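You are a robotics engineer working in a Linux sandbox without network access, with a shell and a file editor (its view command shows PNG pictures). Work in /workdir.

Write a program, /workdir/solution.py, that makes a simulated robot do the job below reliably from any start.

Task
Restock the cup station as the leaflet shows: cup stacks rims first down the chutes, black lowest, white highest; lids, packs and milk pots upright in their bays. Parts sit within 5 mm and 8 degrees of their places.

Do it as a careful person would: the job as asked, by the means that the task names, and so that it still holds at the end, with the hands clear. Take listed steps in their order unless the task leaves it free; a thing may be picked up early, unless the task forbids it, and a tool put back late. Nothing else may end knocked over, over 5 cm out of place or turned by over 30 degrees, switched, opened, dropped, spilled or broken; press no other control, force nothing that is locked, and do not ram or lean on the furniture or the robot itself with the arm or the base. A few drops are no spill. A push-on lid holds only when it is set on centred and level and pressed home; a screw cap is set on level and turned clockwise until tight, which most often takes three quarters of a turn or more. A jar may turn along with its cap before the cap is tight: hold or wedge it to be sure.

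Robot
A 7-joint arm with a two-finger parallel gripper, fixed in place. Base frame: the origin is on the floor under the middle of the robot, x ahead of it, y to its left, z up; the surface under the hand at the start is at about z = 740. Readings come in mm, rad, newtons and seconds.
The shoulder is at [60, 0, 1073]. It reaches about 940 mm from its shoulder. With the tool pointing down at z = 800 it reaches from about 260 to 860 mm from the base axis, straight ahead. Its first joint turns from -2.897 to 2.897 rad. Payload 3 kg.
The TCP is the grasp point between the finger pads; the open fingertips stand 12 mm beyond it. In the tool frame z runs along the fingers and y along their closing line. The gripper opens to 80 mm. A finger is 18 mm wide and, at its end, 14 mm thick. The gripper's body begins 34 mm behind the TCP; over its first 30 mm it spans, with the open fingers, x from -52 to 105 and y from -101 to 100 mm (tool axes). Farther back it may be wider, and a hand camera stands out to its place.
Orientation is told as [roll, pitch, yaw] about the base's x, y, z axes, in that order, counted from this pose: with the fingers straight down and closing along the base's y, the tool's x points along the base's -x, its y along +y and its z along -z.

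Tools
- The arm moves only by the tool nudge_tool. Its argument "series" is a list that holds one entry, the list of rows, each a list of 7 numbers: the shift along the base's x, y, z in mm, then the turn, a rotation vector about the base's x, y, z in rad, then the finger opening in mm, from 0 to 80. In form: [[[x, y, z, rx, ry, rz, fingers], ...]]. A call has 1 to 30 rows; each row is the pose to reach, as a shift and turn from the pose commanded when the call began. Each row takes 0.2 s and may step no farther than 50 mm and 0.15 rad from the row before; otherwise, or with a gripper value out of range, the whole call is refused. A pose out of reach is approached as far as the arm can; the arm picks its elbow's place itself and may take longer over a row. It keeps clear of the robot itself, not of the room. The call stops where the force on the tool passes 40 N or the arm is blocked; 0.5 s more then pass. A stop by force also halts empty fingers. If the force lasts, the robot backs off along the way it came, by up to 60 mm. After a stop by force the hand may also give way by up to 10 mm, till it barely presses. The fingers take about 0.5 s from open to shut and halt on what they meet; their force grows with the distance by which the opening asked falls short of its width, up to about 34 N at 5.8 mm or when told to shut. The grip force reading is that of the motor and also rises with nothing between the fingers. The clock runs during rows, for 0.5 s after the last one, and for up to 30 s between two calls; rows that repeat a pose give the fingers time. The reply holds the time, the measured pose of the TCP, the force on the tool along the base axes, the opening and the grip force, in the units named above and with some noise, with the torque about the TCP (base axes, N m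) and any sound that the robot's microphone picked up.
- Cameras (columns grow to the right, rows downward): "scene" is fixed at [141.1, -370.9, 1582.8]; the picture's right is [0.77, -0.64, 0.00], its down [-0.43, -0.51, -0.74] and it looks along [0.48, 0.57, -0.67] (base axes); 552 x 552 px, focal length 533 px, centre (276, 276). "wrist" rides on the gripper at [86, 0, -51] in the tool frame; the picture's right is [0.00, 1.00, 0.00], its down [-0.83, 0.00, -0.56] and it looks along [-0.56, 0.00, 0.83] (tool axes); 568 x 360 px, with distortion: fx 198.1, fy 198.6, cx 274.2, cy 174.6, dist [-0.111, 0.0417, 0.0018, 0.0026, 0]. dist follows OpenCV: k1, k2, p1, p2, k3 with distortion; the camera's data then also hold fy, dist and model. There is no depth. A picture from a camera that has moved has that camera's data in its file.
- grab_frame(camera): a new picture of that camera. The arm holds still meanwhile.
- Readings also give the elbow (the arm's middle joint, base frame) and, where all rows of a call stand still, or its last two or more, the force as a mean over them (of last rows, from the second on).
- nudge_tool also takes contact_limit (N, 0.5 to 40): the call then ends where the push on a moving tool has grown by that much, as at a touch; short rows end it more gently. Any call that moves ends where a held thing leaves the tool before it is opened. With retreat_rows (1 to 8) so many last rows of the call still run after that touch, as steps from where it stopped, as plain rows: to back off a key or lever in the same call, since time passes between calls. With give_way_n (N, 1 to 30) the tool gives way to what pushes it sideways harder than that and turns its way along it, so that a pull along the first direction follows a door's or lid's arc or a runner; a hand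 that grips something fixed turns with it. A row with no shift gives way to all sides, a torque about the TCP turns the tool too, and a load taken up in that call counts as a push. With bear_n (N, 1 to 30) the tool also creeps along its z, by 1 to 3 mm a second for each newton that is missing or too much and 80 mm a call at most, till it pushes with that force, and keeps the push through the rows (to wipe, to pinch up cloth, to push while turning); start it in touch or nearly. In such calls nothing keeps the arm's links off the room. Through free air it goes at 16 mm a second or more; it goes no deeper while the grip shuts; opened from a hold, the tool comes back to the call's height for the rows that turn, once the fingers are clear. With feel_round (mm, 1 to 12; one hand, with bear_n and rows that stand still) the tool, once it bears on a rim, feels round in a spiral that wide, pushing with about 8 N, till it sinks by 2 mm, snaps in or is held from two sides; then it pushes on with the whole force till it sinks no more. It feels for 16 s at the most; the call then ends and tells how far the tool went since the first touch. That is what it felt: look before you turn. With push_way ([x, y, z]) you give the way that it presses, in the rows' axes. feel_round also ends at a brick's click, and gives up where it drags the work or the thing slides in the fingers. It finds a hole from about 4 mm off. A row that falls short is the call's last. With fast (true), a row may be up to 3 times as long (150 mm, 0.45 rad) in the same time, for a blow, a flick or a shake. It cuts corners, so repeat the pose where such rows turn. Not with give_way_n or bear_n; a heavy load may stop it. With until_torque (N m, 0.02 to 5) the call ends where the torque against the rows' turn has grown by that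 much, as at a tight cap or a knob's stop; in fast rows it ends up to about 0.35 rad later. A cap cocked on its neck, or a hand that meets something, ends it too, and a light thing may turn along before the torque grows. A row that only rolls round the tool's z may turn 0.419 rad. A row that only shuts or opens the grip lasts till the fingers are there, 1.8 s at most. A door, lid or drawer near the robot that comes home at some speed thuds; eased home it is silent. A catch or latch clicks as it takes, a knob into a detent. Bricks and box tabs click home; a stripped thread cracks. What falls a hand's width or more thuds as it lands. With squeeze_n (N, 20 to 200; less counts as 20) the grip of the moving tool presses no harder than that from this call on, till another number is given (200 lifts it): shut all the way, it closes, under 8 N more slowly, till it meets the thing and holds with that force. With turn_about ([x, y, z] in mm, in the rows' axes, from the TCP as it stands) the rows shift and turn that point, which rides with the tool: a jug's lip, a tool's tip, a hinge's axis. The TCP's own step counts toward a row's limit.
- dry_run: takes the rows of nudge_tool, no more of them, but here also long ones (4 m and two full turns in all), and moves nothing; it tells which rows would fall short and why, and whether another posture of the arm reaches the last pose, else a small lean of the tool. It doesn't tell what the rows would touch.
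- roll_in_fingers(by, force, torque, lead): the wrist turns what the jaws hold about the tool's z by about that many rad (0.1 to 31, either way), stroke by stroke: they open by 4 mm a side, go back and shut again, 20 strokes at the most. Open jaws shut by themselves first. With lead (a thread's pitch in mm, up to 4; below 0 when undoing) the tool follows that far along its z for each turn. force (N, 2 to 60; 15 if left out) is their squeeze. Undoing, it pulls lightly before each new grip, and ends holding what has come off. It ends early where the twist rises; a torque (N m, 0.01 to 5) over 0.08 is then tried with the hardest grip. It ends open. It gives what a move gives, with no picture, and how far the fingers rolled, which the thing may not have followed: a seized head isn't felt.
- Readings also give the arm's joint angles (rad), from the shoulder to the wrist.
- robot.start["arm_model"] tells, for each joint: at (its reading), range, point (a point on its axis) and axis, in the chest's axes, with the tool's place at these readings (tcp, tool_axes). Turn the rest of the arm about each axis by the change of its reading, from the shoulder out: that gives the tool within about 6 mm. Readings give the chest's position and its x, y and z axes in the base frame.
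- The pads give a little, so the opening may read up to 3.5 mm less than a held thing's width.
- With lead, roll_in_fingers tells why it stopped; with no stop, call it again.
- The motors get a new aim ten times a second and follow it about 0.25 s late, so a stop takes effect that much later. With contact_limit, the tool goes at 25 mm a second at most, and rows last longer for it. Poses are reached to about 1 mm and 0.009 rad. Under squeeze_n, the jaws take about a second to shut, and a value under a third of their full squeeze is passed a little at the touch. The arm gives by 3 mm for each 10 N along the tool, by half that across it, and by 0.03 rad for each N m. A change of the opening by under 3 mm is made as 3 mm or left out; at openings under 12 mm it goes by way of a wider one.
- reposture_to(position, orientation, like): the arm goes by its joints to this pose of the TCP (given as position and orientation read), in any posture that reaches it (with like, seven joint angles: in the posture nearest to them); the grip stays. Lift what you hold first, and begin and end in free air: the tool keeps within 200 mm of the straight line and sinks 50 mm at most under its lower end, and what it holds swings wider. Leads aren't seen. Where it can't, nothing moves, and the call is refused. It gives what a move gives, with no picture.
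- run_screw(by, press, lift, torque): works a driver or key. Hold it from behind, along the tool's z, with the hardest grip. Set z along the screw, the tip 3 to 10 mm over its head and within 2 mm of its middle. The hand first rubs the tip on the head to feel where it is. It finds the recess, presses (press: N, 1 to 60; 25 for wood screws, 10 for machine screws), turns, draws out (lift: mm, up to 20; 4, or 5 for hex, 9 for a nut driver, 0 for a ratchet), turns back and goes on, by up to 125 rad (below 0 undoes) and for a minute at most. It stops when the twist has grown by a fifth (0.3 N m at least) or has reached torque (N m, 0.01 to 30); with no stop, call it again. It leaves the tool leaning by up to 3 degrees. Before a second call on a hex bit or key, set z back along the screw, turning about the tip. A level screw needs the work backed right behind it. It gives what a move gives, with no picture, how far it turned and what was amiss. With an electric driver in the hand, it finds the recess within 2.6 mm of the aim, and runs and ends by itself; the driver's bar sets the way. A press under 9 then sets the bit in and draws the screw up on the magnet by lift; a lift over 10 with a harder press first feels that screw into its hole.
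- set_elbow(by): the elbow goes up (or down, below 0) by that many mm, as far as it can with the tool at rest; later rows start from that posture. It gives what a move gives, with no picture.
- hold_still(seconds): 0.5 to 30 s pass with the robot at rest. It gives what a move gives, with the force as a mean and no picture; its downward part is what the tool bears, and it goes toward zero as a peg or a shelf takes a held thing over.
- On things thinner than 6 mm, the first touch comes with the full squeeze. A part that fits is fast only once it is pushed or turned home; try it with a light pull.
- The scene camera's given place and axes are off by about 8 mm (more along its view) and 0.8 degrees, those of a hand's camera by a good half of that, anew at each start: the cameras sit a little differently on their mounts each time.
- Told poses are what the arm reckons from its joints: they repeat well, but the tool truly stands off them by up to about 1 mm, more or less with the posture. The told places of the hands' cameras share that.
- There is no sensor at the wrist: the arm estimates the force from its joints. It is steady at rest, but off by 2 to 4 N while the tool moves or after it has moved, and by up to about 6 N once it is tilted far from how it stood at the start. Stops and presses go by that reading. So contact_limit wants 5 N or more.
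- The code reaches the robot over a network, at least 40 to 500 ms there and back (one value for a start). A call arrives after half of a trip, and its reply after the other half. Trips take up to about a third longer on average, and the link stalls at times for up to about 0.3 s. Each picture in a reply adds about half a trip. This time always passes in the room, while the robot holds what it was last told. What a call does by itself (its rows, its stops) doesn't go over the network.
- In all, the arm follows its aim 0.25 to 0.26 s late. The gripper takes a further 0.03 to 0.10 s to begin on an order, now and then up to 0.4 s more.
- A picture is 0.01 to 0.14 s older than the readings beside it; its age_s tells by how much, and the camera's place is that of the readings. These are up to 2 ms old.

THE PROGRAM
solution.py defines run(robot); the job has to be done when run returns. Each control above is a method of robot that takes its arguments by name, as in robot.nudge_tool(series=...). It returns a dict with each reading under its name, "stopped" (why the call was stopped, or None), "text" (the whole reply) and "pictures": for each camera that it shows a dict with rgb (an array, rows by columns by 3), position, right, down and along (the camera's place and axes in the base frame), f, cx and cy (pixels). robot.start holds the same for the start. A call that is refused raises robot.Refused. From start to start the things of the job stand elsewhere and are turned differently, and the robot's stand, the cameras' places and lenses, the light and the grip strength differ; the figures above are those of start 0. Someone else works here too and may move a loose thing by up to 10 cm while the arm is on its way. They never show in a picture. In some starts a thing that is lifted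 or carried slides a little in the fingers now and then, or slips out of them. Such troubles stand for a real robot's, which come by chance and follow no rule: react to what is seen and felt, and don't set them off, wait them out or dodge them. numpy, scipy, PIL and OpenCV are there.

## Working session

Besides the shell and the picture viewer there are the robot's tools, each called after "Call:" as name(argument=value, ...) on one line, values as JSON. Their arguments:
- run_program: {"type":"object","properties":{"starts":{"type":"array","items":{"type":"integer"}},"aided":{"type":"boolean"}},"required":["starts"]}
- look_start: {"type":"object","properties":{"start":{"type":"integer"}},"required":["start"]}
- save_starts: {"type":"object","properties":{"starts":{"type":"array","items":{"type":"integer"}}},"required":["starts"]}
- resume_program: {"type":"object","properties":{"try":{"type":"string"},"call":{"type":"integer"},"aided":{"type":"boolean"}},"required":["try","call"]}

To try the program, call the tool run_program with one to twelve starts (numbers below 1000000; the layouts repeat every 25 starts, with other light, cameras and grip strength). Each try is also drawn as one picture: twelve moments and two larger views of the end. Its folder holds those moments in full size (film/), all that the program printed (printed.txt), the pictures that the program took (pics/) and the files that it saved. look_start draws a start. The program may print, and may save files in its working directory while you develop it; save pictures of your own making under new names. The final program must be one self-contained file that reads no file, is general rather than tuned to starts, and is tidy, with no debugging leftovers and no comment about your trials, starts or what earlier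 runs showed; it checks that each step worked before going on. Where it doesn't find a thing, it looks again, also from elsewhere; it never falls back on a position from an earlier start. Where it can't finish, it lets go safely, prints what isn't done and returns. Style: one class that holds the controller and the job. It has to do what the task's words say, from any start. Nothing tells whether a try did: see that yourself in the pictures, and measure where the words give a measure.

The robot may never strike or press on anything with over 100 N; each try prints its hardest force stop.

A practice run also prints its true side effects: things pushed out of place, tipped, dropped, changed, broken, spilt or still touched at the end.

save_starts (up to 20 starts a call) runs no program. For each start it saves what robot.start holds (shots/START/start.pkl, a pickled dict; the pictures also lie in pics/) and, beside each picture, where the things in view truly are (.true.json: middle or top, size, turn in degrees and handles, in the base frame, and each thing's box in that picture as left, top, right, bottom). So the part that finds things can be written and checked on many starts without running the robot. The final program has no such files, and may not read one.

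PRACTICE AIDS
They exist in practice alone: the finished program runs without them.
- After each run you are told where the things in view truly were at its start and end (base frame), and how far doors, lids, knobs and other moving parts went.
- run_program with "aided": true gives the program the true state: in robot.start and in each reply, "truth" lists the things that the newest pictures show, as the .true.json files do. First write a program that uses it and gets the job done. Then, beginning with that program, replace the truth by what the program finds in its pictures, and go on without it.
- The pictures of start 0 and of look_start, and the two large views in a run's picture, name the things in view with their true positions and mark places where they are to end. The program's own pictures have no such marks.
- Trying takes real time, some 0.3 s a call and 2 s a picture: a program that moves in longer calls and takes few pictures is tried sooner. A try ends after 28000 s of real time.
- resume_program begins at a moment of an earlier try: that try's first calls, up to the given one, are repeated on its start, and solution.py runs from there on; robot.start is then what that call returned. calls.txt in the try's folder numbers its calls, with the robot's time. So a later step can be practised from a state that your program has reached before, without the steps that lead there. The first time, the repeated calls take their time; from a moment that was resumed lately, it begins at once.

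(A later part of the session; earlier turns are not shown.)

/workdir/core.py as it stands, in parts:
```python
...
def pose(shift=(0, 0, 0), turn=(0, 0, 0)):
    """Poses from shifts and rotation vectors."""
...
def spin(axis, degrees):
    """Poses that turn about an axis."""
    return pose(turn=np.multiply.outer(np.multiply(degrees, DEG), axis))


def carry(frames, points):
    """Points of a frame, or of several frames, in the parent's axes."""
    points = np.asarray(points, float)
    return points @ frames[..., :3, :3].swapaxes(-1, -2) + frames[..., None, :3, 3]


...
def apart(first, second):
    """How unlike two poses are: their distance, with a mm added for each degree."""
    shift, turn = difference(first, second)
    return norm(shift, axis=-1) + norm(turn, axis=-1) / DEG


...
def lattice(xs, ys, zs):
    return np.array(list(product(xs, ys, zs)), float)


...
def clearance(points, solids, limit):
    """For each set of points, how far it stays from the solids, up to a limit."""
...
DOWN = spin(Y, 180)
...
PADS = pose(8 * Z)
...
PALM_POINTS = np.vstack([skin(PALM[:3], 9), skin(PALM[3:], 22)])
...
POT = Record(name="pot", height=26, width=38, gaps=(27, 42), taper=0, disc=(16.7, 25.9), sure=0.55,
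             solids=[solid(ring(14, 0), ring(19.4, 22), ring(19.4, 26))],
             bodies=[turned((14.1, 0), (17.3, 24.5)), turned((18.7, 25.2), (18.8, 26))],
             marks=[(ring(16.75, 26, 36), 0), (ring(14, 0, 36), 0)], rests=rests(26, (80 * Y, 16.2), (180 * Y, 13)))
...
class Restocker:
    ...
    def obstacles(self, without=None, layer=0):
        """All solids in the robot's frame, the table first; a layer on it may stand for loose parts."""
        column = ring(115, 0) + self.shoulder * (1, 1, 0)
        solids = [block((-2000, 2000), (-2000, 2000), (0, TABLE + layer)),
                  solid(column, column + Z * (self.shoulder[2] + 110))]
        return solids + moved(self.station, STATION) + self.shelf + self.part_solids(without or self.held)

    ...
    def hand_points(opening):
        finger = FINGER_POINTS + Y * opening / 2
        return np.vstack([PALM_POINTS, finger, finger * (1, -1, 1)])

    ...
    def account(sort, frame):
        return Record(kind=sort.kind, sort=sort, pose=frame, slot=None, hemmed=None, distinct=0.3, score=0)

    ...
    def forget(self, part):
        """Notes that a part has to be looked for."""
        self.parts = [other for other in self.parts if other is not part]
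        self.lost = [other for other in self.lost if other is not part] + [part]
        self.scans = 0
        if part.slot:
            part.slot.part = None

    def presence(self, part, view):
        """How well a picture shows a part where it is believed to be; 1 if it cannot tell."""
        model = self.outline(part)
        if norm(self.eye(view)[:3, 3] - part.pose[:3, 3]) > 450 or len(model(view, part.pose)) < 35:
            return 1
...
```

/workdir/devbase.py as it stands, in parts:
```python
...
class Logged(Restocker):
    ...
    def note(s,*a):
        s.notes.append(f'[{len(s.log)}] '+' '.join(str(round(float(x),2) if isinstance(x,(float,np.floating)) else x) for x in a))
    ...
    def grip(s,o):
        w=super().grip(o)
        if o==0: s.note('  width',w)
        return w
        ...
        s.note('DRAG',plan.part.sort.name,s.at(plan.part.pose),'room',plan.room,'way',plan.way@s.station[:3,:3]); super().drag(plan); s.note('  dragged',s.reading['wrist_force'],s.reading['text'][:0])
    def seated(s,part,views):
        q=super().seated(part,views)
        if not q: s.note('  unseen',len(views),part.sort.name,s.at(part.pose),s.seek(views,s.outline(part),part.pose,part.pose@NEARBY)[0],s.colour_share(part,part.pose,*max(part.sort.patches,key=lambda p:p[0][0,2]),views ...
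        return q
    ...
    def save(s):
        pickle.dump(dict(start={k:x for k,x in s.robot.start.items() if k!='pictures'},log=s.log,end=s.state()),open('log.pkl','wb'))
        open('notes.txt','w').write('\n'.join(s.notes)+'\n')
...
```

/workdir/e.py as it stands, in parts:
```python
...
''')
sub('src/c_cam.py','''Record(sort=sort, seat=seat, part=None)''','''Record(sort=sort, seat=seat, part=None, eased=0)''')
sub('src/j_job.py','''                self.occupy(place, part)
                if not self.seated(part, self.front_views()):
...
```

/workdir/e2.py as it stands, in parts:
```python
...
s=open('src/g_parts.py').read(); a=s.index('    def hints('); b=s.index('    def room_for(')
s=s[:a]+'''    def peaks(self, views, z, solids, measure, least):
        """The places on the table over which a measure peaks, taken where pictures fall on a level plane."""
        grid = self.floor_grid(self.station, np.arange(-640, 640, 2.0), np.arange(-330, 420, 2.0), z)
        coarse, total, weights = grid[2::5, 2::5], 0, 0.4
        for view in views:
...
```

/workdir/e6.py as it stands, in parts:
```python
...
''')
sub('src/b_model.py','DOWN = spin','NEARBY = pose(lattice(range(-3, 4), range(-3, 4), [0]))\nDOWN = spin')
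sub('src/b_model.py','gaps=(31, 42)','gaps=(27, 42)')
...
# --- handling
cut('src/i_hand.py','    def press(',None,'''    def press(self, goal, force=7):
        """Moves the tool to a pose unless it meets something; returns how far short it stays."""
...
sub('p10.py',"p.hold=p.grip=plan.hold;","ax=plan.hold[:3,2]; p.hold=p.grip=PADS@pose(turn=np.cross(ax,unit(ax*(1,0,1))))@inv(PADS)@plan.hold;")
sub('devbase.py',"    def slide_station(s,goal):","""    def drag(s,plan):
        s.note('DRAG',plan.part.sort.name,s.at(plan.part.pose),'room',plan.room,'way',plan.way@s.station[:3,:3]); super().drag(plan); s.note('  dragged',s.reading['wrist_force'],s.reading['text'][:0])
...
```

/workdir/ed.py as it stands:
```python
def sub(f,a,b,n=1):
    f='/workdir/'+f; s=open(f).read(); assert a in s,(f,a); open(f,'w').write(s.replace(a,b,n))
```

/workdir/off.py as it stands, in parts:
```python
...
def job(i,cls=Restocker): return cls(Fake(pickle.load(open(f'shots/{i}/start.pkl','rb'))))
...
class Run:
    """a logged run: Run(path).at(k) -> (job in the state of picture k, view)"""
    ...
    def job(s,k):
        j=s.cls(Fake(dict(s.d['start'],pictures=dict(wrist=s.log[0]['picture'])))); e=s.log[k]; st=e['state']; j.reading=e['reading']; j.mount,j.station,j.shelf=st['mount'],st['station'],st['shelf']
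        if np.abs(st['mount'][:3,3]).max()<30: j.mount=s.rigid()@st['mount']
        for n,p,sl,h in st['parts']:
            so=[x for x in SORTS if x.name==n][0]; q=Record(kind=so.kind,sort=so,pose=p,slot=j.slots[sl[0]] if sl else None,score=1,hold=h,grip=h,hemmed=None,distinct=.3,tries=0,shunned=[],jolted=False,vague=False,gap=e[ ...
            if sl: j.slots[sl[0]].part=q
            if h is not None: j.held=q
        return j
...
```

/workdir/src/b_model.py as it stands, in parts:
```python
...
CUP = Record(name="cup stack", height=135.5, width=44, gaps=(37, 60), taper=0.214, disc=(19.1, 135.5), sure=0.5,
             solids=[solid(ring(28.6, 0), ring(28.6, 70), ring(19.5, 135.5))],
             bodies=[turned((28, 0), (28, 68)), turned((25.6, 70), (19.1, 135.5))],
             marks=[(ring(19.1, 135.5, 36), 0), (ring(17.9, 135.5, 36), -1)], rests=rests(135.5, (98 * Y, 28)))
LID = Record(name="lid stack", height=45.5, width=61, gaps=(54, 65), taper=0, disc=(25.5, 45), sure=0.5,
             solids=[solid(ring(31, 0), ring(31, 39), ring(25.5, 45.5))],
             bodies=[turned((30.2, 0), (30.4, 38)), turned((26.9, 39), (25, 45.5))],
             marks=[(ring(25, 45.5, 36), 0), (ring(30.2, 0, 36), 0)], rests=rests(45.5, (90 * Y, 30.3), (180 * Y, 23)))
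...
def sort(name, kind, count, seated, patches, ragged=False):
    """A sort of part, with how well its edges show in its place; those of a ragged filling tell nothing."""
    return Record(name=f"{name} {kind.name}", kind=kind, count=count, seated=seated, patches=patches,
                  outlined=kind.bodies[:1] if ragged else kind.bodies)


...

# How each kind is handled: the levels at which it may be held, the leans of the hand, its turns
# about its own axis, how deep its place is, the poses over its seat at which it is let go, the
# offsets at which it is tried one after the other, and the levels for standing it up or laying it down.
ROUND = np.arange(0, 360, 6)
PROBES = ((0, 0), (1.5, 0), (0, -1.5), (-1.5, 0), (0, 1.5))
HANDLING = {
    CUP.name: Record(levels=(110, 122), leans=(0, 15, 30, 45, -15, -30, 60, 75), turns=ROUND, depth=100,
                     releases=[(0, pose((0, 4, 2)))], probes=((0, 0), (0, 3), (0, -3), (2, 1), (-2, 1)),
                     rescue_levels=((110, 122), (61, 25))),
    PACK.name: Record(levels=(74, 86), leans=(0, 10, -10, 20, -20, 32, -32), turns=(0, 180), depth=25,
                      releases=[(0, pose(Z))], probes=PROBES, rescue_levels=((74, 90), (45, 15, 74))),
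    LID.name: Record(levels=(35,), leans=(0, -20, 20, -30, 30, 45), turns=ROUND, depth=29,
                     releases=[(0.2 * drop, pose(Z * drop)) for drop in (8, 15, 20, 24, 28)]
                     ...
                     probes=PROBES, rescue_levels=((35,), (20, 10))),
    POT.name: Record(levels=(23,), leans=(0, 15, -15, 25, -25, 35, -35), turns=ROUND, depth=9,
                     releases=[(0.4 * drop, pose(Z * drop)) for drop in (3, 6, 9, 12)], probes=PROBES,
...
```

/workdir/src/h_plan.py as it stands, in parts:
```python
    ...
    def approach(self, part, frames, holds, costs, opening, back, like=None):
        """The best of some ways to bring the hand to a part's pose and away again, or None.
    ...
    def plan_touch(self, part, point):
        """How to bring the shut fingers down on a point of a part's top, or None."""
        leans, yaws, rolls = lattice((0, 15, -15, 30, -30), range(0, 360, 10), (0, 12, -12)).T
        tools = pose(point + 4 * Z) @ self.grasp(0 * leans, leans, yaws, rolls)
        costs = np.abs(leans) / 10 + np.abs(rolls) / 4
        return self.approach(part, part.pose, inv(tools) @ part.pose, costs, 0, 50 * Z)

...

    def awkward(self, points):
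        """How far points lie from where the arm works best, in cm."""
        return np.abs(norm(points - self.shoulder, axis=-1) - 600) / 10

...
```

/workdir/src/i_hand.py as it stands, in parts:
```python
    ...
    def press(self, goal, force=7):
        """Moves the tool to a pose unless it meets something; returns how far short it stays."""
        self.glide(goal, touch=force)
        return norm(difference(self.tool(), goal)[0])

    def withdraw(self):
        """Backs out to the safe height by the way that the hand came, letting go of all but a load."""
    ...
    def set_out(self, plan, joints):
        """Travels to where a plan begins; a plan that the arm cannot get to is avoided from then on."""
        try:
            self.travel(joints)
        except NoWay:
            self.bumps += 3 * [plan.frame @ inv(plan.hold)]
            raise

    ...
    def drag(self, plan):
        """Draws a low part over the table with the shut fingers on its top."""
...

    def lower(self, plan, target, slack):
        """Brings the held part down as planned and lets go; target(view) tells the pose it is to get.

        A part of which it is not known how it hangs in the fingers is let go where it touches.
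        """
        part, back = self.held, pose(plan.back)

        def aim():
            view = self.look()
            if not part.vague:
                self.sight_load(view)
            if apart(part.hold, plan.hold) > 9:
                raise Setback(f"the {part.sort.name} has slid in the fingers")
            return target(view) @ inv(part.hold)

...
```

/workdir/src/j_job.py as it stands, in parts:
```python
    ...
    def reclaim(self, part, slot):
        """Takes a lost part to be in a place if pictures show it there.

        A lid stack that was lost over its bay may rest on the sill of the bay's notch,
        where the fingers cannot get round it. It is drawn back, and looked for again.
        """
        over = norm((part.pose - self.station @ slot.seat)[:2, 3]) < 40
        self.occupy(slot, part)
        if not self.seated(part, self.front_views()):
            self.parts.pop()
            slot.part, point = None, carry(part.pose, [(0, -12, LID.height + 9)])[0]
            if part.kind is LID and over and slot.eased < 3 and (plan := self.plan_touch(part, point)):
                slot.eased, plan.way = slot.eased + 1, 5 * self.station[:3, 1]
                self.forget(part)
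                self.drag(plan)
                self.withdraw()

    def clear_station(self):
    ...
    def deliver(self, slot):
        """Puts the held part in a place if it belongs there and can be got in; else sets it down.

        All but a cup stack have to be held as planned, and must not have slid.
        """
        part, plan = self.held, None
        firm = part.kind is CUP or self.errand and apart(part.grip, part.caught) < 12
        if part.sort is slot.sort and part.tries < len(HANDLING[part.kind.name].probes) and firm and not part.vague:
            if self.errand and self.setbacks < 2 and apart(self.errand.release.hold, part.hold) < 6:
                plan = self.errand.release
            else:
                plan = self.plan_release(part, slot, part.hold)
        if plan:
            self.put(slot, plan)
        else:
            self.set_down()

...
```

```bash
cd /workdir && sed -n 1,162p src/h_plan.py
```

```text
    # ----- planning -----

    @staticmethod
    def grasp(level, lean, skew=0, roll=0):
        """The tool's pose in a part's frame; with a lean over 0 the camera is on top."""
        return (pose(np.multiply.outer(level, Z)) @ spin(Z, skew) @ spin(Y, lean) @ spin(X, roll)
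                @ DOWN @ inv(PADS))

    def holds(self, kind):
        """The ways to hold a kind of part for putting it in its place, each with its cost."""
        handling = HANDLING[kind.name]
        return [(abs(lean) / 15 + 4 * (lean > 35) + (level - handling.levels[0]) / 3, inv(self.grasp(level, lean)))
                for level, lean in product(handling.levels, handling.leans)]

    @staticmethod
    def worth(room):
        """What some room round the hand is worth: the first few mm count most."""
        return room + 2 * np.minimum(room - 6, 0)

    def approach(self, part, frames, holds, costs, opening, back, like=None):
        """The best of some ways to bring the hand to a part's pose and away again, or None.

        The hand comes down from a safe height and covers the last stretch against the
        vector back. Room counts for a way; its cost, strained joints and a posture unlike
        the one given count against it. Ways that ended in a bump are avoided, and after
        setbacks chance has a say, so that a way that failed is not taken again and again.
        """
        solids, hand = self.obstacles(part), self.hand_points(opening)
        frames, holds = np.broadcast_arrays(frames, holds)
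        tools = frames @ inv(holds)
        backs = np.broadcast_to(back, (len(tools), 3))
        bumps = sum((apart(tools, bump) < 14 for bump in self.bumps), np.zeros(len(tools)))
        costs = costs + 2 * bumps + np.clip(self.setbacks - 1, 0, 5) * self.random.random(len(tools))
        room = np.where(bumps < 5, np.inf, 0)
        for points in (hand[::8], hand):
            rows = np.flatnonzero(room > LEAST_ROOM)
            room[rows] = clearance(carry(tools[rows], points), solids, AMPLE_ROOM)
        rows = np.flatnonzero(room > LEAST_ROOM)
        best = None
        for elbow in (0, 1, -1):
            prices = costs[rows] + 8 * abs(elbow)
            if not len(rows) or best and best.merit > (self.worth(room[rows]) - prices).max() - 1:
                break
            joints, reached = self.postures(tools[rows], elbow)
            strain = self.strain(joints)
            usable = reached & (strain < 1) & (self.arm_room(joints, solids) > LEAST_ROOM)
            prices += np.abs(joints - (joints if like is None else like)) @ (0, 0, 1.5, 0, 1.5, 0, 0.5)
            hopes = self.worth(room[rows]) - prices - 5 * strain
            for k in [k for k in np.argsort(-hopes) if usable[k]][:20]:
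                if best and best.merit > hopes[k] - 1:
                    break
                row = rows[k]
                plan = Record(part=part, frame=frames[row], hold=holds[row], opening=opening, back=backs[row])
                if self.lead_away(plan, joints[k], solids):
                    plan.merit -= prices[k]
                    best = plan if not best or plan.merit > best.merit else best
        return best

    def lead_away(self, plan, joints, solids):
        """Completes a plan with the best climb to the safe height; tells whether there is one.

        A load is only taken as far along it as it needs to come free.
        """
        tool, kind = plan.frame @ inv(plan.hold), plan.part.kind
        hand = carry(tool, self.hand_points(plan.opening))
        load = carry(plan.frame, kind.points)
        shares, drifts = np.linspace(0, 1, 7), np.array([0, -0.3, 0.5, -0.7, 1, -1.2])
        near = (clearance(hand + np.outer(shares, plan.back)[:, None], solids, AMPLE_ROOM) + shares).min()
        if near < LEAST_ROOM:
            return False
        sunk = load - SAG * kind.height * plan.frame[:3, 2]
        lowest = min(hand[:, 2].min(), sunk[:, 2].min())
        rises = max(15, TABLE + self.layer() + 18 - lowest - plan.back[2]) + np.arange(0, 100, 15)
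        free = clearance(sunk + plan.back + np.outer(rises, Z)[:, None], solids, 15 if kind is PACK else 2)
        rise = rises[free.argmax()]
        climbs = rise * (Z + np.outer(drifts, unit((tool[:3, 3] - self.shoulder) * (1, 1, 0))))
        ways = plan.back + climbs[:, None] * shares[:, None] ** 1.5
        stops = pose(ways[:, ::2]) @ tool
        angles, reached = self.inverse(stops.reshape(-1, 4, 4), joints, 18)
        rooms = np.where(reached, self.arm_room(angles, solids), -1).reshape(-1, 4).min(1)
        strains = np.maximum(self.strain(angles).reshape(-1, 4).max(1), self.strain(joints))
        plan.merit = -np.inf
        for k in np.flatnonzero((rooms > LEAST_ROOM) & (strains < 1)):
            room, cost = min(near, rooms[k]), 5 * strains[k] + abs(drifts[k])
            if self.worth(room) - cost > plan.merit:
                room = min(room, clearance(hand + ways[k, 1:, None], solids, AMPLE_ROOM).min(),
                           clearance(load + ways[k, 1:, None], solids, AMPLE_ROOM).min() + 4)
                if room > LEAST_ROOM and self.worth(room) - cost > plan.merit:
                    plan.merit, plan.room = self.worth(room) - cost, room
                    plan.high, plan.joints = stops[k, -1], angles[4 * k + 3]
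                    low = clearance(np.vstack([hand, sunk]) + ways[k, ::2, None], solids, 10).argmax()
                    plan.low, plan.low_joints = stops[k, low], angles[4 * k + low]
                    plan.swept = np.vstack([hand, load]) + np.vstack([0 * Z, ways[k]])[:, None]
        return plan.merit > -np.inf

    def plan_pick(self, part, hold, like=None):
        """How to take a part from the table so that it is held in some way."""
        turns = spin(Z, HANDLING[part.kind.name].turns)
        return self.approach(part, part.pose @ turns, hold, np.zeros(len(turns)),
                             part.kind.width + PICK_GAP, 50 * Z, like)

    def plan_release(self, part, slot, hold):
        """How to put a part that is held in some way into its place."""
        handling = HANDLING[part.kind.name]
        seat, turns = self.station @ slot.seat, spin(Z, handling.turns)
        frames = np.concatenate([seat @ release @ turns for _, release in handling.releases])
        costs = np.repeat([cost for cost, _ in handling.releases], len(turns)).astype(float)
        camera = (frames @ inv(hold))[:, :3, 0]
        if part.kind is CUP:
            costs += 2 * (1 + camera @ seat[:3, 1])
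        elif part.kind is PACK:
            costs += 1 + camera @ seat[:3, 0] * np.sign(slot.seat[0, 3])
        return self.approach(part, frames, hold, costs, part.kind.width + RELEASE_GAP,
                             seat[:3, 2] * (handling.depth + 12), np.zeros(7))

    def plan_transfer(self, slot, parts):
        """Of some parts, the one that best goes to a place, with the ways to do it; or None."""
        best = None
        for cost, hold in self.holds(slot.sort.kind):
            if best and best.merit > 3 * AMPLE_ROOM - cost - 5:
                continue
            release = self.plan_release(parts[0], slot, hold)
            for part in parts:
                if release and (not best or AMPLE_ROOM + 2 * release.merit - cost > best.merit + 1):
                    pick = self.plan_pick(part, hold, release.joints)
                    merit = pick and pick.merit + 2 * release.merit - cost
                    if pick and (not best or merit > best.merit):
                        best = Record(slot=slot, pick=pick, release=release, merit=merit)
        return best

    @staticmethod
    def spans(kind, holds, backs):
        """How wide the fingers have to be to get round a part, if they come against some vectors of the tool."""
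        points, least = carry(holds, kind.points), 0
        for share in np.linspace(0, 1, 6):
            x, y, z = np.moveaxis(points - share * backs[:, None], -1, 0)
            reach = (np.abs(y) - np.interp(z, (-24, -7), (8, 0))) * (np.abs(x) < 11) * (z < 13)
            least = np.maximum(least, 2 * reach.max(1))
        return least

    def plan_rescue(self, part, leans=STANDING_LEANS, roll=0, gap=PICK_GAP):
        """Any way to take a part off the table, be it askew, that lets it be set down better; or None."""
        kind, standing = part.kind, leans is STANDING_LEANS
        levels = HANDLING[kind.name].rescue_levels[not standing]
        grips = np.array(list(product(levels, leans, range(0, 360, 10), {roll, -roll})), float)
        palms = carry(self.grasp(*grips.T), PALM_POINTS[::4])
        grips = grips[(clearance(palms, kind.solids, 5) > 3) & ((palms[..., 2].min(1) > 8) | (not standing))]
        heights, slants, skews, _ = grips.T
        costs = np.abs(slants) / 40 + np.abs(heights - levels[0]) / 10
        frames, grips[:, 2] = part.pose @ spin(Z, skews * (kind is not PACK)), skews * (kind is PACK)
        costs += np.abs((grips[:, 2] + 45) % 90 - 45) / (8 if part.pose[2, 2] > 0.9 else 2)
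        holds = inv(self.grasp(*grips.T))
        axes = (frames @ inv(holds))[:, :3, :3]
        backs = 50 * unit(axes[:, 2] * (1, 0, 1))
        openings = (self.spans(kind, holds, backs) + gap - 1) // 4 * 4
        openings[(openings > 84) | (np.abs(axes[:, 2, 1]) > 0.8)] = 0
        backs = (axes @ backs[..., None])[..., 0]
        plans = [self.approach(part, frames[rows], holds[rows], costs[rows], min(opening, 80), backs[rows])
                 for opening in set(openings) - {0} for rows in [openings == opening]]
        return max(filter(None, plans), key=lambda plan: plan.merit, default=None)
```

```bash
cd /workdir && python - <<'E'
from PIL import Image
import numpy as np
a=Image.open('runs/032_start241/pics/700_wrist.png').convert('RGB').crop((190,110,380,230))
b=Image.open('runs/032_start241/pics/704_wrist.png').convert('RGB').crop((230,50,500,220))
c=Image.open('runs/032_start241/pics/708_wrist.png').convert('RGB').crop((200,50,470,220))
def g(m,s):
    x=(np.asarray(m)/255.)**0.45
    return Image.fromarray((x*255).astype('uint8')).resize(s,Image.LANCZOS)
W=Image.new('RGB',(1620,1020))
W.paste(g(a,(810,510)),(0,0)); W.paste(g(b,(810,510)),(810,0)); W.paste(g(c,(810,510)),(0,510))
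d=Image.open('runs/032_start241/pics/702_wrist.png').convert('RGB').crop((190,80,380,200)); W.paste(g(d,(810,510)),(810,510))
W.save('v/a.png')
E
```

```text
(no output)
```

View /workdir/v/a.png

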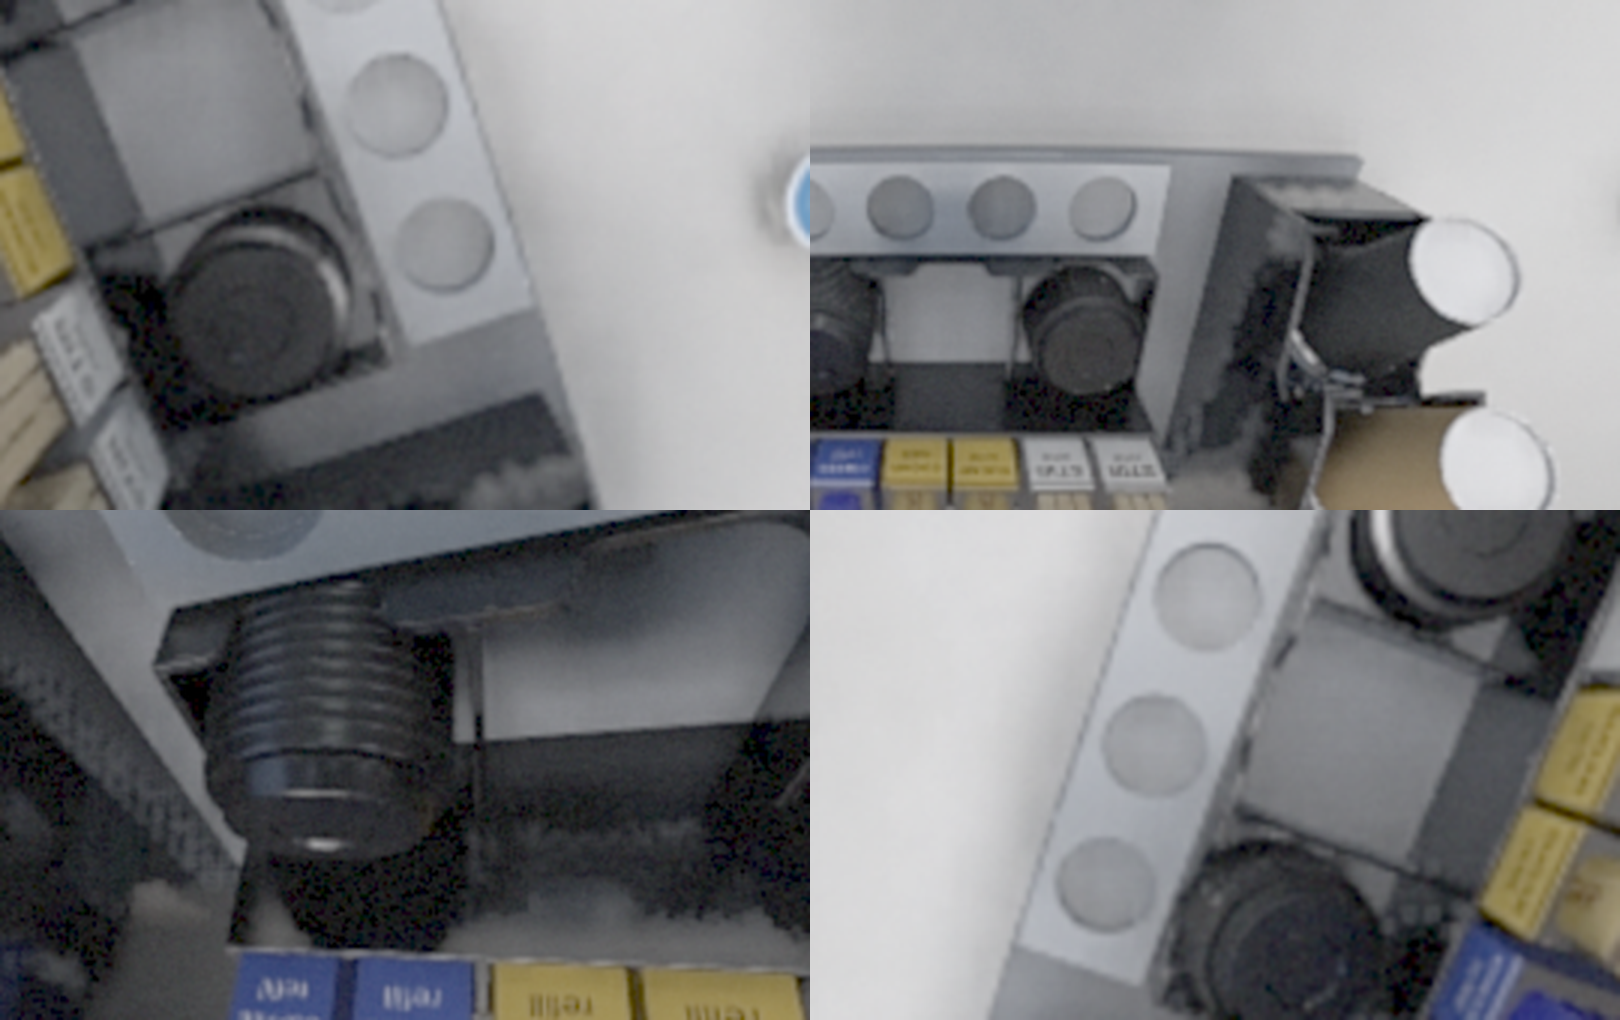

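```bash
cd /workdir && rm -rf src_old5 && cp -r src src_old5 && python - <<'E'
from ed import sub
sub('src/j_job.py','''        where the fingers cannot get round it. It is drawn back, and looked for again.
''','''        where the fingers cannot get round it. It is pushed back, and looked for again.
''')
sub('src/j_job.py','''            slot.part, point = None, carry(part.pose, [(0, -12, LID.height + 9)])[0]
            if part.kind is LID and over and slot.eased < 3 and (plan := self.plan_touch(part, point)):
                slot.eased, plan.way = slot.eased + 1, 5 * self.station[:3, 1]
                self.forget(part)
                self.drag(plan)
                self.withdraw()
''','''            slot.part, notch = None, carry(part.pose, [(0, -56, 18)])[0]
            if part.kind is LID and over and slot.eased < 2 and (plan := self.plan_touch(part, notch)):
                slot.eased += 1
                self.forget(part)
                self.shove(plan, 17 * self.station[:3, 1])
''')
sub('src/i_hand.py','''    def lower(self, plan, target, slack):
''','''    def shove(self, plan, way):
        """Brings the shut fingers down beside a part and pushes it lightly along a way."""
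        tool = plan.frame @ inv(plan.hold)
        self.grip(0)
        self.set_out(plan, plan.joints)
        self.way_out = [plan.high]
        for shift in (plan.back, 0 * Z, way):
            if self.press(goal := pose(shift) @ tool, 9) > 3:
                break
            self.way_out.insert(0, goal)
        self.withdraw()

    def lower(self, plan, target, slack):
''')
sub('src/h_plan.py','''"""How to bring the shut fingers down on a point of a part's top, or None."""''','''"""How to bring the shut fingers down to a point on or beside a part, or None."""''')
sub('src/i_hand.py','''            if apart(part.hold, plan.hold) > 9:
''','''            if apart(part.hold, plan.hold) > min(9, HANDLING[part.kind.name].play):
''')
sub('src/j_job.py','''        firm = part.kind is CUP or self.errand and apart(part.grip, part.caught) < 12
        if part.sort is slot.sort and part.tries < len(HANDLING[part.kind.name].probes) and firm and not part.vague:
''','''        firm = part.kind is CUP or self.errand and apart(part.grip, part.caught) < handling.play
        if part.sort is slot.sort and part.tries < len(handling.probes) and firm and not part.vague:
''')
sub('src/j_job.py','''        part, plan = self.held, None
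        firm''','''        part, plan, handling = self.held, None, HANDLING[self.held.kind.name]
        firm''')
sub('src/b_model.py','''# How each kind is handled: the levels at which it may be held, the leans of the hand, its turns
# about its own axis, how deep its place is, the poses over its seat at which it is let go, the
# offsets at which it is tried one after the other, and the levels for standing it up or laying it down.
''','''# How each kind is handled: the levels at which it may be held, the leans of the hand, its turns about its
# own axis, how deep its place is, how far it may slide in the fingers, the poses over its seat at which it is
# let go, the offsets at which it is tried one after the other, and the levels for standing it up or laying it down.
''')
sub('src/b_model.py','turns=ROUND, depth=100,','turns=ROUND, depth=100, play=12,')
sub('src/b_model.py','turns=(0, 180), depth=25,','turns=(0, 180), depth=25, play=12,')
sub('src/b_model.py','turns=ROUND, depth=29,','turns=ROUND, depth=29, play=6,')
sub('src/b_model.py','turns=ROUND, depth=9,','turns=ROUND, depth=9, play=12,')
sub('devbase.py','''    def seated(s,part,views):''','''    def shove(s,plan,way):
        s.note('SHOVE',plan.part.sort.name,'room',plan.room,(inv(s.station)@plan.frame@inv(plan.hold))[:3].round(1).tolist()); super().shove(plan,way)
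    def seated(s,part,views):''')
E
grep -n "def obstacles" -A16 src/*.py | head -30; cat off.py | head -30; ls *.py | tr '\n' ' '; ./build.sh devbase.py dev5.py; awk 'length>120' src/*.py
```

```text
src/e_path.py:3:    def obstacles(self, without=None, layer=0):
src/e_path.py-4-        """All solids in the robot's frame, the table first; a layer on it may stand for loose parts."""
src/e_path.py-5-        column = ring(115, 0) + self.shoulder * (1, 1, 0)
src/e_path.py-6-        solids = [block((-2000, 2000), (-2000, 2000), (0, TABLE + layer)),
src/e_path.py-7-                  solid(column, column + Z * (self.shoulder[2] + 110))]
src/e_path.py-8-        return solids + moved(self.station, STATION) + self.shelf + self.part_solids(without or self.held)
src/e_path.py-9-
src/e_path.py-10-    def part_solids(self, without=None):
src/e_path.py-11-        return [s for part in self.parts if part is not without for s in moved(part.pose, part.kind.solids)]
src/e_path.py-12-
src/e_path.py-13-    @staticmethod
src/e_path.py-14-    def hand_points(opening):
src/e_path.py-15-        finger = FINGER_POINTS + Y * opening / 2
src/e_path.py-16-        return np.vstack([PALM_POINTS, finger, finger * (1, -1, 1)])
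src/e_path.py-17-
src/e_path.py-18-    def moving_points(self):
src/e_path.py-19-        """The hand and its load, with room for the load to slide or even to swing, in the tool's frame."""
import pickle, json, glob, time, sys
from core import *
from PIL import Image
class Fake:
    def __init__(s,start): s.start=start
def job(i,cls=Restocker): return cls(Fake(pickle.load(open(f'shots/{i}/start.pkl','rb'))))
def truth(i): return json.load(open(f'shots/{i}/pics/000_scene.true.json'))['things']
def stpose(things):
    st=[x for x in things if 'station' in x['name']][0]
    return pose((*st['centre'][:2],740))@spin(Z,st['yaw'])
def err(A,B):
    D=inv(A)@B; return np.r_[D[:3,3],Rotation.from_matrix(D[:3,:3]).as_rotvec()/DEG]
def grid(ims,cols,out='v/a.png',scale=1):
    ims=[np.clip(i,0,255).astype(np.uint8) for i in ims]
    if scale!=1: ims=[cv2.resize(i,None,fx=scale,fy=scale,interpolation=cv2.INTER_AREA if scale<1 else cv2.INTER_CUBIC) for i in ims]
    h=max(i.shape[0] for i in ims);w=max(i.shape[1] for i in ims);rows=(len(ims)+cols-1)//cols
    W=np.zeros((rows*h,cols*w,3),np.uint8)
    for k,i in enumerate(ims): W[h*(k//cols):h*(k//cols)+i.shape[0],w*(k%cols):w*(k%cols)+i.shape[1]]=i if i.ndim==3 else i[...,None]
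    Image.fromarray(W).save(out)
np.set_printoptions(precision=2,suppress=True,linewidth=200)
def dataset(path,cls=Restocker):
    d=pickle.load(open(path+'/log.pkl','rb')); j=cls(Fake(dict(d['start'],**d['log'][0]['reading'],pictures=dict(wrist=d['log'][0]['picture'])))); vs=[]
    for e in d['log']:
        j.reading=e['reading']; v=j.view(e['picture']); v.tag=e['tag']; v.truth=e.get('truth'); v.entry=e; vs.append(v)
    return j,vs,d
def up(im): return np.ascontiguousarray(im[::-1,::-1])
def true_parts(things):
    out=[]
    for t in things:
        n=t['name']
a1.py a2.py a3.py a4.py a5.py a6.py b1.py b2.py b3.py base.py callof.py col.py core.py core_old.py dev1.py dev2.py dev3.py dev4.py dev5.py devbase.py e.py e1.py e2.py e3.py e4.py e5.py e6.py ed.py endpics.py ex1.py ex2.py ex3.py ex4.py exlib.py g0.py kin.py lf.py m1.py mont.py o1.py o10.py o11.py o12.py o13.py o14.py o15.py o16.py o17.py o2.py o3.py o4.py o5.py o6.py o7.py o8.py o9.py off.py p1.py p10.py p11.py p12.py p2.py p3.py p4.py p5.py p6.py p7.py p8.py p9.py q1.py q10.py q11.py q12.py q2.py q3.py q4.py q5.py q6.py q7.py q8.py q9.py r1.py r2.py r3.py r4.py r5.py r6.py r7.py r8.py s1.py s10.py s2.py s3.py s4.py s5.py s6.py s7.py s8.py s9.py solution.py t1.py t2.py t3.py t4.py t5.py t6.py t7.py t8.py tb.py tl.py w1.py w10.py w11.py w12.py w2.py w3.py w4.py w5.py w6.py w7.py w8.py w9.py x1.py x2.py x3.py x4.py x5.py x6.py x7.py y1.py y2.py y3.py y4.py y5.py y6.py z1.py z2.py z3.py z4.py z5.py z6.py 
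```

```bash
cd /workdir && cat b3.py; cat callof.py; cat > b4.py <<'E'
from off import *
for n in sorted(glob.glob('runs/03[01]_*')+glob.glob('runs/029_*')):
    R=Run(n.split('/')[1]); j=R.job(-1); out=[]
    for slot in j.slots[12:15]:
        part=slot.part
        if not part: out.append('-'); continue
        keep=j.parts; j.parts=[p for p in keep if p.kind is not POT]
        plan=j.plan_touch(part,carry(part.pose,[(0,-56,18)])[0])
        if plan:
            tool=plan.frame@inv(plan.hold); h=carry(pose(17*j.station[:3,1])@tool,j.hand_points(0)); 
            h2=h[h[:,2]>740+40]; t=inv(j.station)@tool
            out.append((round(plan.room,1),round(clearance(h2[None],j.obstacles(part),12)[0],1),t[:3,2].round(1).tolist(),t[:3,1].round(1).tolist()))
        else: out.append(None)
        j.parts=keep
    print(n[5:],out)
E
python b4.py 2>&1 | tail -32 | cut -c1-230
```

```text
from off import *
import os
for name in sorted(os.listdir('runs')):
    if not name.startswith(('029','030','031')): continue
    r=Run(name); j=r.job(len(r.log)-1); j.home=j.station; out=[]
    for sl in j.slots[12:15]:
        p=sl.part or j.account(sl.sort,j.station@sl.seat); pl=j.plan_touch(p,carry(p.pose,[(0,-12,48.5)])[0])
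        out.append(pl and (round(pl.room,1),round(np.degrees(np.arccos(-(pl.frame@inv(pl.hold))[2,2])))))
    print(name[-3:],[x and tuple(map(float,x)) for x in out],end=' | ')
import sys
for n,k,_ in eval(open('cases.txt').read()):
    c=[l.split()[0] for l in open(f'runs/{n}/calls.txt') if 'grab_frame' in l]; print(n,c[k])
029_start212 [(np.float64(2.5), np.float64(-9.7), [-0.0, 0.0, -1.0], [-0.7, -0.7, 0.0]), (np.float64(2.4), np.float64(-11.1), [0.0, 0.0, -1.0], [-0.7, 0.7, 0.0]), (np.float64(5.8), np.float64(8.5), [0.0, 0.0, -1.0], [-1.0, 0.3, 0.
029_start213 [(np.float64(2.6), np.float64(-7.7), [-0.0, 0.0, -1.0], [-0.7, -0.7, 0.0]), (np.float64(2.7), np.float64(4.0), [0.2, 0.2, -1.0], [-0.8, 0.6, 0.0]), (np.float64(5.8), np.float64(8.5), [0.0, 0.0, -1.0], [-1.0, 0.1, 0.0]
029_start214 [(np.float64(2.7), np.float64(-7.3), [-0.0, 0.0, -1.0], [-0.8, -0.6, 0.0]), (np.float64(3.4), np.float64(-4.4), [0.1, 0.2, -1.0], [-0.9, 0.5, -0.0]), (np.float64(5.8), np.float64(8.5), [-0.0, 0.0, -1.0], [-1.0, -0.0, 
029_start215 [(np.float64(2.7), np.float64(-6.8), [-0.0, 0.0, -1.0], [-0.7, -0.7, 0.0]), (np.float64(3.2), np.float64(-8.1), [0.1, 0.2, -1.0], [0.9, -0.5, -0.0]), (np.float64(5.8), np.float64(8.5), [0.0, 0.0, -1.0], [-1.0, 0.1, -0
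029_start216 [(np.float64(2.6), np.float64(-8.5), [-0.0, 0.0, -1.0], [-0.7, -0.7, -0.0]), (np.float64(2.7), np.float64(4.0), [0.2, 0.2, -1.0], [-0.8, 0.6, -0.0]), (np.float64(5.8), np.float64(8.5), [0.0, 0.0, -1.0], [-1.0, 0.1, 0.
029_start217 [(np.float64(2.6), np.float64(-8.8), [-0.0, 0.0, -1.0], [-0.7, -0.7, 0.0]), (np.float64(2.7), np.float64(4.0), [0.2, 0.2, -1.0], [-0.8, 0.6, -0.0]), (np.float64(5.8), np.float64(8.5), [0.0, 0.0, -1.0], [-1.0, 0.1, 0.0
029_start218 [(np.float64(2.9), np.float64(-6.4), [-0.0, 0.0, -1.0], [-0.8, -0.7, 0.0]), (np.float64(3.5), np.float64(-5.2), [0.1, 0.2, -1.0], [-0.9, 0.5, -0.0]), (np.float64(5.8), np.float64(8.5), [-0.0, 0.0, -1.0], [-1.0, -0.2, 
029_start219 [(np.float64(2.7), np.float64(-6.2), [-0.0, 0.0, -1.0], [-0.7, -0.7, 0.0]), (np.float64(3.5), np.float64(-7.3), [0.1, 0.2, -1.0], [-0.9, 0.5, 0.0]), (np.float64(5.8), np.float64(8.5), [0.0, 0.0, -1.0], [-1.0, 0.1, 0.0
029_start220 [(np.float64(2.6), np.float64(-7.9), [-0.1, 0.2, -1.0], [0.9, 0.5, -0.0]), (np.float64(2.7), np.float64(-7.4), [0.0, 0.0, -1.0], [-0.7, 0.7, -0.0]), (np.float64(5.8), np.float64(8.5), [-0.0, 0.0, -1.0], [-1.0, -0.1, -
029_start221 [(np.float64(2.6), np.float64(-7.4), [-0.0, 0.0, -1.0], [-0.7, -0.7, -0.0]), (np.float64(2.6), np.float64(5.6), [0.2, 0.2, -1.0], [0.8, -0.6, 0.0]), (np.float64(5.8), np.float64(8.5), [-0.0, 0.0, -1.0], [-1.0, -0.1, 0
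030_start222 [(np.float64(2.7), np.float64(-7.4), [-0.0, 0.0, -1.0], [-0.8, -0.6, 0.0]), (np.float64(2.7), np.float64(-8.4), [0.0, 0.0, -1.0], [-0.8, 0.6, 0.0]), (np.float64(5.8), np.float64(8.5), [0.0, 0.0, -1.0], [-1.0, 0.0, 0.0
030_start223 [(np.float64(2.5), np.float64(-10.9), [-0.0, 0.0, -1.0], [-0.7, -0.7, 0.0]), (np.float64(2.6), np.float64(-9.2), [0.0, 0.0, -1.0], [-0.7, 0.7, -0.0]), (np.float64(5.8), np.float64(8.5), [0.0, 0.0, -1.0], [-1.0, 0.1, -
030_start224 [(np.float64(2.8), np.float64(-7.6), [-0.1, 0.2, -1.0], [-0.9, -0.5, -0.0]), (np.float64(2.7), np.float64(-7.1), [0.0, 0.0, -1.0], [-0.7, 0.7, 0.0]), (np.float64(5.8), np.float64(8.5), [0.0, 0.0, -1.0], [-1.0, 0.2, -0
030_start225 [(np.float64(3.4), np.float64(-4.5), [-0.1, 0.2, -1.0], [0.9, 0.5, 0.0]), (np.float64(2.9), np.float64(-8.2), [0.0, 0.0, -1.0], [-0.8, 0.6, 0.0]), (np.float64(5.8), np.float64(8.5), [0.0, 0.0, -1.0], [-1.0, 0.0, -0.0]
030_start226 [(np.float64(2.8), np.float64(-5.9), [-0.0, 0.0, -1.0], [-0.8, -0.7, -0.0]), (np.float64(3.5), np.float64(-5.7), [0.1, 0.2, -1.0], [0.9, -0.5, -0.0]), (np.float64(5.8), np.float64(8.5), [-0.0, 0.0, -1.0], [-1.0, -0.0,
030_start227 [(np.float64(2.5), np.float64(-10.6), [-0.0, 0.0, -1.0], [-0.7, -0.7, 0.0]), (np.float64(2.6), np.float64(-9.6), [0.0, 0.0, -1.0], [-0.7, 0.7, -0.0]), (np.float64(5.8), np.float64(8.5), [-0.0, 0.0, -1.0], [-1.0, -0.3,
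030_start228 [(np.float64(3.6), np.float64(-6.5), [-0.1, 0.2, -1.0], [-0.9, -0.5, -0.0]), (np.float64(2.8), np.float64(-5.9), [0.0, 0.0, -1.0], [-0.7, 0.7, 0.0]), (np.float64(5.8), np.float64(8.5), [0.0, 0.0, -1.0], [-1.0, 0.0, 0.
030_start229 [(np.float64(2.6), np.float64(-7.6), [-0.0, 0.0, -1.0], [-0.8, -0.6, 0.0]), (np.float64(3.4), np.float64(-4.1), [0.1, 0.2, -1.0], [0.9, -0.5, 0.0]), (np.float64(5.8), np.float64(8.5), [0.0, 0.0, -1.0], [-1.0, 0.0, -0.
030_start230 [(np.float64(3.3), np.float64(-7.3), [-0.1, 0.2, -1.0], [0.9, 0.5, -0.0]), (np.float64(2.7), np.float64(-5.0), [0.0, 0.0, -1.0], [-0.7, 0.7, -0.0]), (np.float64(5.8), np.float64(8.5), [-0.0, 0.0, -1.0], [-1.0, -0.3, -
030_start231 [(np.float64(2.5), np.float64(-9.7), [-0.0, 0.0, -1.0], [-0.7, -0.7, -0.0]), (np.float64(2.4), np.float64(-11.0), [0.0, 0.0, -1.0], [-0.7, 0.7, -0.0]), (np.float64(5.8), np.float64(8.5), [0.0, 0.0, -1.0], [-1.0, 0.3, 
031_start232 [(np.float64(3.4), np.float64(-4.6), [-0.1, 0.2, -1.0], [0.9, 0.5, 0.0]), (np.float64(2.9), np.float64(-8.0), [0.0, 0.0, -1.0], [-0.8, 0.6, -0.0]), (np.float64(5.8), np.float64(8.5), [0.0, 0.0, -1.0], [-1.0, 0.0, 0.0]
031_start233 [(np.float64(2.5), np.float64(-10.1), [-0.0, 0.0, -1.0], [-0.7, -0.7, -0.0]), (np.float64(2.6), np.float64(-10.4), [0.0, 0.0, -1.0], [-0.7, 0.7, 0.0]), (np.float64(5.8), np.float64(8.5), [0.0, 0.0, -1.0], [-1.0, 0.3, 
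031_start234 [(np.float64(2.9), np.float64(-6.7), [-0.0, 0.0, -1.0], [-0.8, -0.6, -0.0]), (np.float64(3.4), np.float64(-4.9), [0.1, 0.2, -1.0], [-0.9, 0.5, -0.0]), (np.float64(5.8), np.float64(8.5), [-0.0, 0.0, -1.0], [-1.0, -0.0,
031_start235 [(np.float64(3.4), np.float64(-5.0), [-0.1, 0.2, -1.0], [0.9, 0.5, 0.0]), (np.float64(2.9), np.float64(-7.6), [0.0, 0.0, -1.0], [-0.8, 0.6, -0.0]), (np.float64(5.8), np.float64(8.5), [0.0, 0.0, -1.0], [-1.0, 0.0, 0.0]
031_start236 [(np.float64(2.6), np.float64(-8.3), [-0.0, 0.0, -1.0], [-0.7, -0.7, 0.0]), (np.float64(2.7), np.float64(4.0), [0.2, 0.2, -1.0], [-0.8, 0.6, 0.0]), (np.float64(5.8), np.float64(8.5), [0.0, 0.0, -1.0], [-1.0, 0.1, 0.0]
031_start237 [(np.float64(2.5), np.float64(-9.7), [-0.0, 0.0, -1.0], [-0.7, -0.7, -0.0]), (np.float64(2.4), np.float64(-11.0), [0.0, 0.0, -1.0], [-0.7, 0.7, 0.0]), (np.float64(5.8), np.float64(8.5), [0.0, 0.0, -1.0], [-1.0, 0.3, -
031_start238 [(np.float64(2.6), np.float64(-7.8), [-0.0, 0.0, -1.0], [-0.7, -0.7, -0.0]), (np.float64(2.7), np.float64(4.0), [0.2, 0.2, -1.0], [-0.8, 0.6, -0.0]), (np.float64(5.8), np.float64(8.5), [0.0, 0.0, -1.0], [-1.0, 0.1, 0.
031_start239 [(np.float64(2.7), np.float64(-7.3), [-0.0, 0.0, -1.0], [-0.8, -0.6, 0.0]), (np.float64(3.4), np.float64(-4.3), [0.1, 0.2, -1.0], [-0.9, 0.5, 0.0]), (np.float64(5.8), np.float64(8.5), [-0.0, 0.0, -1.0], [-1.0, -0.0, 0
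031_start240 [(np.float64(2.7), np.float64(-6.7), [-0.0, 0.0, -1.0], [-0.7, -0.7, 0.0]), (np.float64(3.3), np.float64(-8.0), [0.1, 0.2, -1.0], [0.9, -0.5, -0.0]), (np.float64(5.8), np.float64(8.5), [0.0, 0.0, -1.0], [-1.0, 0.1, -0
031_start241 [(np.float64(2.6), np.float64(-8.7), [-0.0, 0.0, -1.0], [-0.7, -0.7, -0.0]), '-', (np.float64(5.8), np.float64(8.5), [0.0, 0.0, -1.0], [-1.0, 0.1, -0.0])]
```

```bash
cd /workdir && cp src_old4/h_plan.py src/h_plan.py && python - <<'E'
from ed import sub
sub('src/h_plan.py','''    def awkward(self, points):
''','''    def plan_shove(self, part):
        """How to push a lid stack back into its bay with the shut fingers, through the bay's notch; or None."""
        heights, tilts, yaws = lattice((26, 29), (18, 26), range(0, 360, 15)).T
        tools = pose(np.outer(heights, Z) - 56 * Y) @ spin(X, tilts) @ spin(Z, yaws) @ DOWN @ inv(PADS)
        palms = carry(part.pose @ pose(18 * Y) @ tools, PALM_POINTS)
        rows = clearance(palms, self.obstacles(part), 5) > 4
        return self.approach(part, part.pose, inv(tools[rows]), heights[rows], 0, 50 * Z) if rows.any() else None

    def awkward(self, points):
''')
sub('src/j_job.py','''            slot.part, notch = None, carry(part.pose, [(0, -56, 18)])[0]
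            if part.kind is LID and over and slot.eased < 2 and (plan := self.plan_touch(part, notch)):
                slot.eased += 1
                self.forget(part)
                self.shove(plan, 17 * self.station[:3, 1])
''','''            slot.part = None
            if part.kind is LID and over and slot.shoves < 2 and (plan := self.plan_shove(part)):
                slot.shoves += 1
                self.forget(part)
                self.shove(plan, 18 * self.station[:3, 1])
''')
sub('src/c_cam.py','eased=0','shoves=0')
E
./build.sh devbase.py dev5.py; awk 'length>120' src/*.py; cat > b4.py <<'E'
from off import *
for n in sorted(glob.glob('runs/03[01]_*')+glob.glob('runs/029_*'))[::2]+['runs/031_start241']:
    R=Run(n.split('/')[1]); j=R.job(len(R.log)-1); out=[]; j.parts=[p for p in j.parts if p.kind is not POT]
    for slot in j.slots[12:15]:
        part=slot.part or j.account(slot.sort,j.station@slot.seat)
        plan=j.plan_shove(part)
        if plan:
            t=inv(j.station)@plan.frame@inv(plan.hold); h=carry(t,j.hand_points(0)); h=h[h[:,2]<55]; k=h[:,1].argmax()
            out.append(f"{plan.room:.1f} y{t[:3,1].round(1)} tip{h[k].round()}")
        else: out.append('None')
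    print(n[-3:],' | '.join(out))
E
python b4.py 2>&1 | tail -32 | cut -c1-230
```

```text
212 2.1 y[-0.7 -0.7 -0.2] tip[-66. -62.  35.] | 5.3 y[0.  0.9 0.4] tip[ 78. -64.  40.] | 6.3 y[-1.  0.  0.] tip[ -0. -69.  33.]
214 5.3 y[-0.  -0.9 -0.4] tip[-78. -64.  40.] | 4.7 y[0.3 0.9 0.4] tip[ 64. -63.  40.] | 6.3 y[-1.  0.  0.] tip[  0. -69.  33.]
216 5.3 y[-0.  -0.9 -0.4] tip[-79. -64.  40.] | 5.3 y[-0.   0.9  0.4] tip[ 78. -64.  40.] | 6.3 y[-1.  0.  0.] tip[ -0. -69.  33.]
218 5.3 y[-0.  -0.9 -0.4] tip[-78. -64.  40.] | 5.3 y[0.  0.9 0.4] tip[ 79. -64.  40.] | 5.8 y[-1.   0.2  0.1] tip[-11. -66.  34.]
220 5.3 y[-0.  -0.9 -0.4] tip[-78. -64.  40.] | 5.3 y[-0.   0.9  0.4] tip[ 78. -64.  40.] | 7.2 y[-1.  0.  0.] tip[  0. -69.  33.]
222 5.3 y[-0.  -0.9 -0.4] tip[-78. -64.  40.] | 2.1 y[-0.7  0.7  0.2] tip[ 66. -62.  35.] | 6.3 y[-1.  0.  0.] tip[  0. -69.  33.]
224 2.1 y[-0.7 -0.7 -0.2] tip[-66. -62.  35.] | 5.3 y[0.  0.9 0.4] tip[ 79. -64.  40.] | 6.3 y[-1.  0.  0.] tip[  0. -69.  33.]
226 5.3 y[-0.  -0.9 -0.4] tip[-78. -64.  40.] | 4.7 y[0.3 0.9 0.4] tip[ 64. -63.  40.] | 6.3 y[-1.  0.  0.] tip[  0. -69.  33.]
228 5.3 y[-0.  -0.9 -0.4] tip[-78. -64.  40.] | 5.3 y[0.  0.9 0.4] tip[ 78. -64.  40.] | 6.3 y[-1.  0.  0.] tip[  0. -69.  33.]
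230 5.3 y[-0.  -0.9 -0.4] tip[-79. -64.  40.] | 5.3 y[0.  0.9 0.4] tip[ 78. -64.  40.] | 6.3 y[-1.  0.  0.] tip[ -0. -69.  33.]
232 5.3 y[-0.  -0.9 -0.4] tip[-78. -64.  40.] | 4.7 y[0.3 0.9 0.4] tip[ 64. -63.  40.] | 6.3 y[ 1. -0. -0.] tip[ -0. -69.  34.]
234 5.3 y[-0.  -0.9 -0.4] tip[-78. -64.  40.] | 5.3 y[0.  0.9 0.4] tip[ 78. -64.  40.] | 5.8 y[-1.   0.2  0.1] tip[-11. -66.  34.]
236 5.3 y[-0.  -0.9 -0.4] tip[-78. -64.  40.] | 5.3 y[-0.   0.9  0.4] tip[ 79. -64.  40.] | 6.3 y[-1.  0.  0.] tip[  0. -69.  33.]
238 5.3 y[-0.  -0.9 -0.4] tip[-78. -64.  40.] | 5.3 y[0.  0.9 0.4] tip[ 79. -64.  40.] | 7.2 y[-1.  0.  0.] tip[  0. -69.  33.]
240 5.3 y[-0.  -0.9 -0.4] tip[-79. -64.  40.] | 5.3 y[0.  0.9 0.4] tip[ 78. -64.  40.] | 7.2 y[-1.  0.  0.] tip[ -0. -69.  33.]
241 5.3 y[-0.  -0.9 -0.4] tip[-79. -64.  40.] | 5.3 y[0.  0.9 0.4] tip[ 78. -64.  40.] | 6.6 y[-1.  0.  0.] tip[  0. -69.  33.]
```

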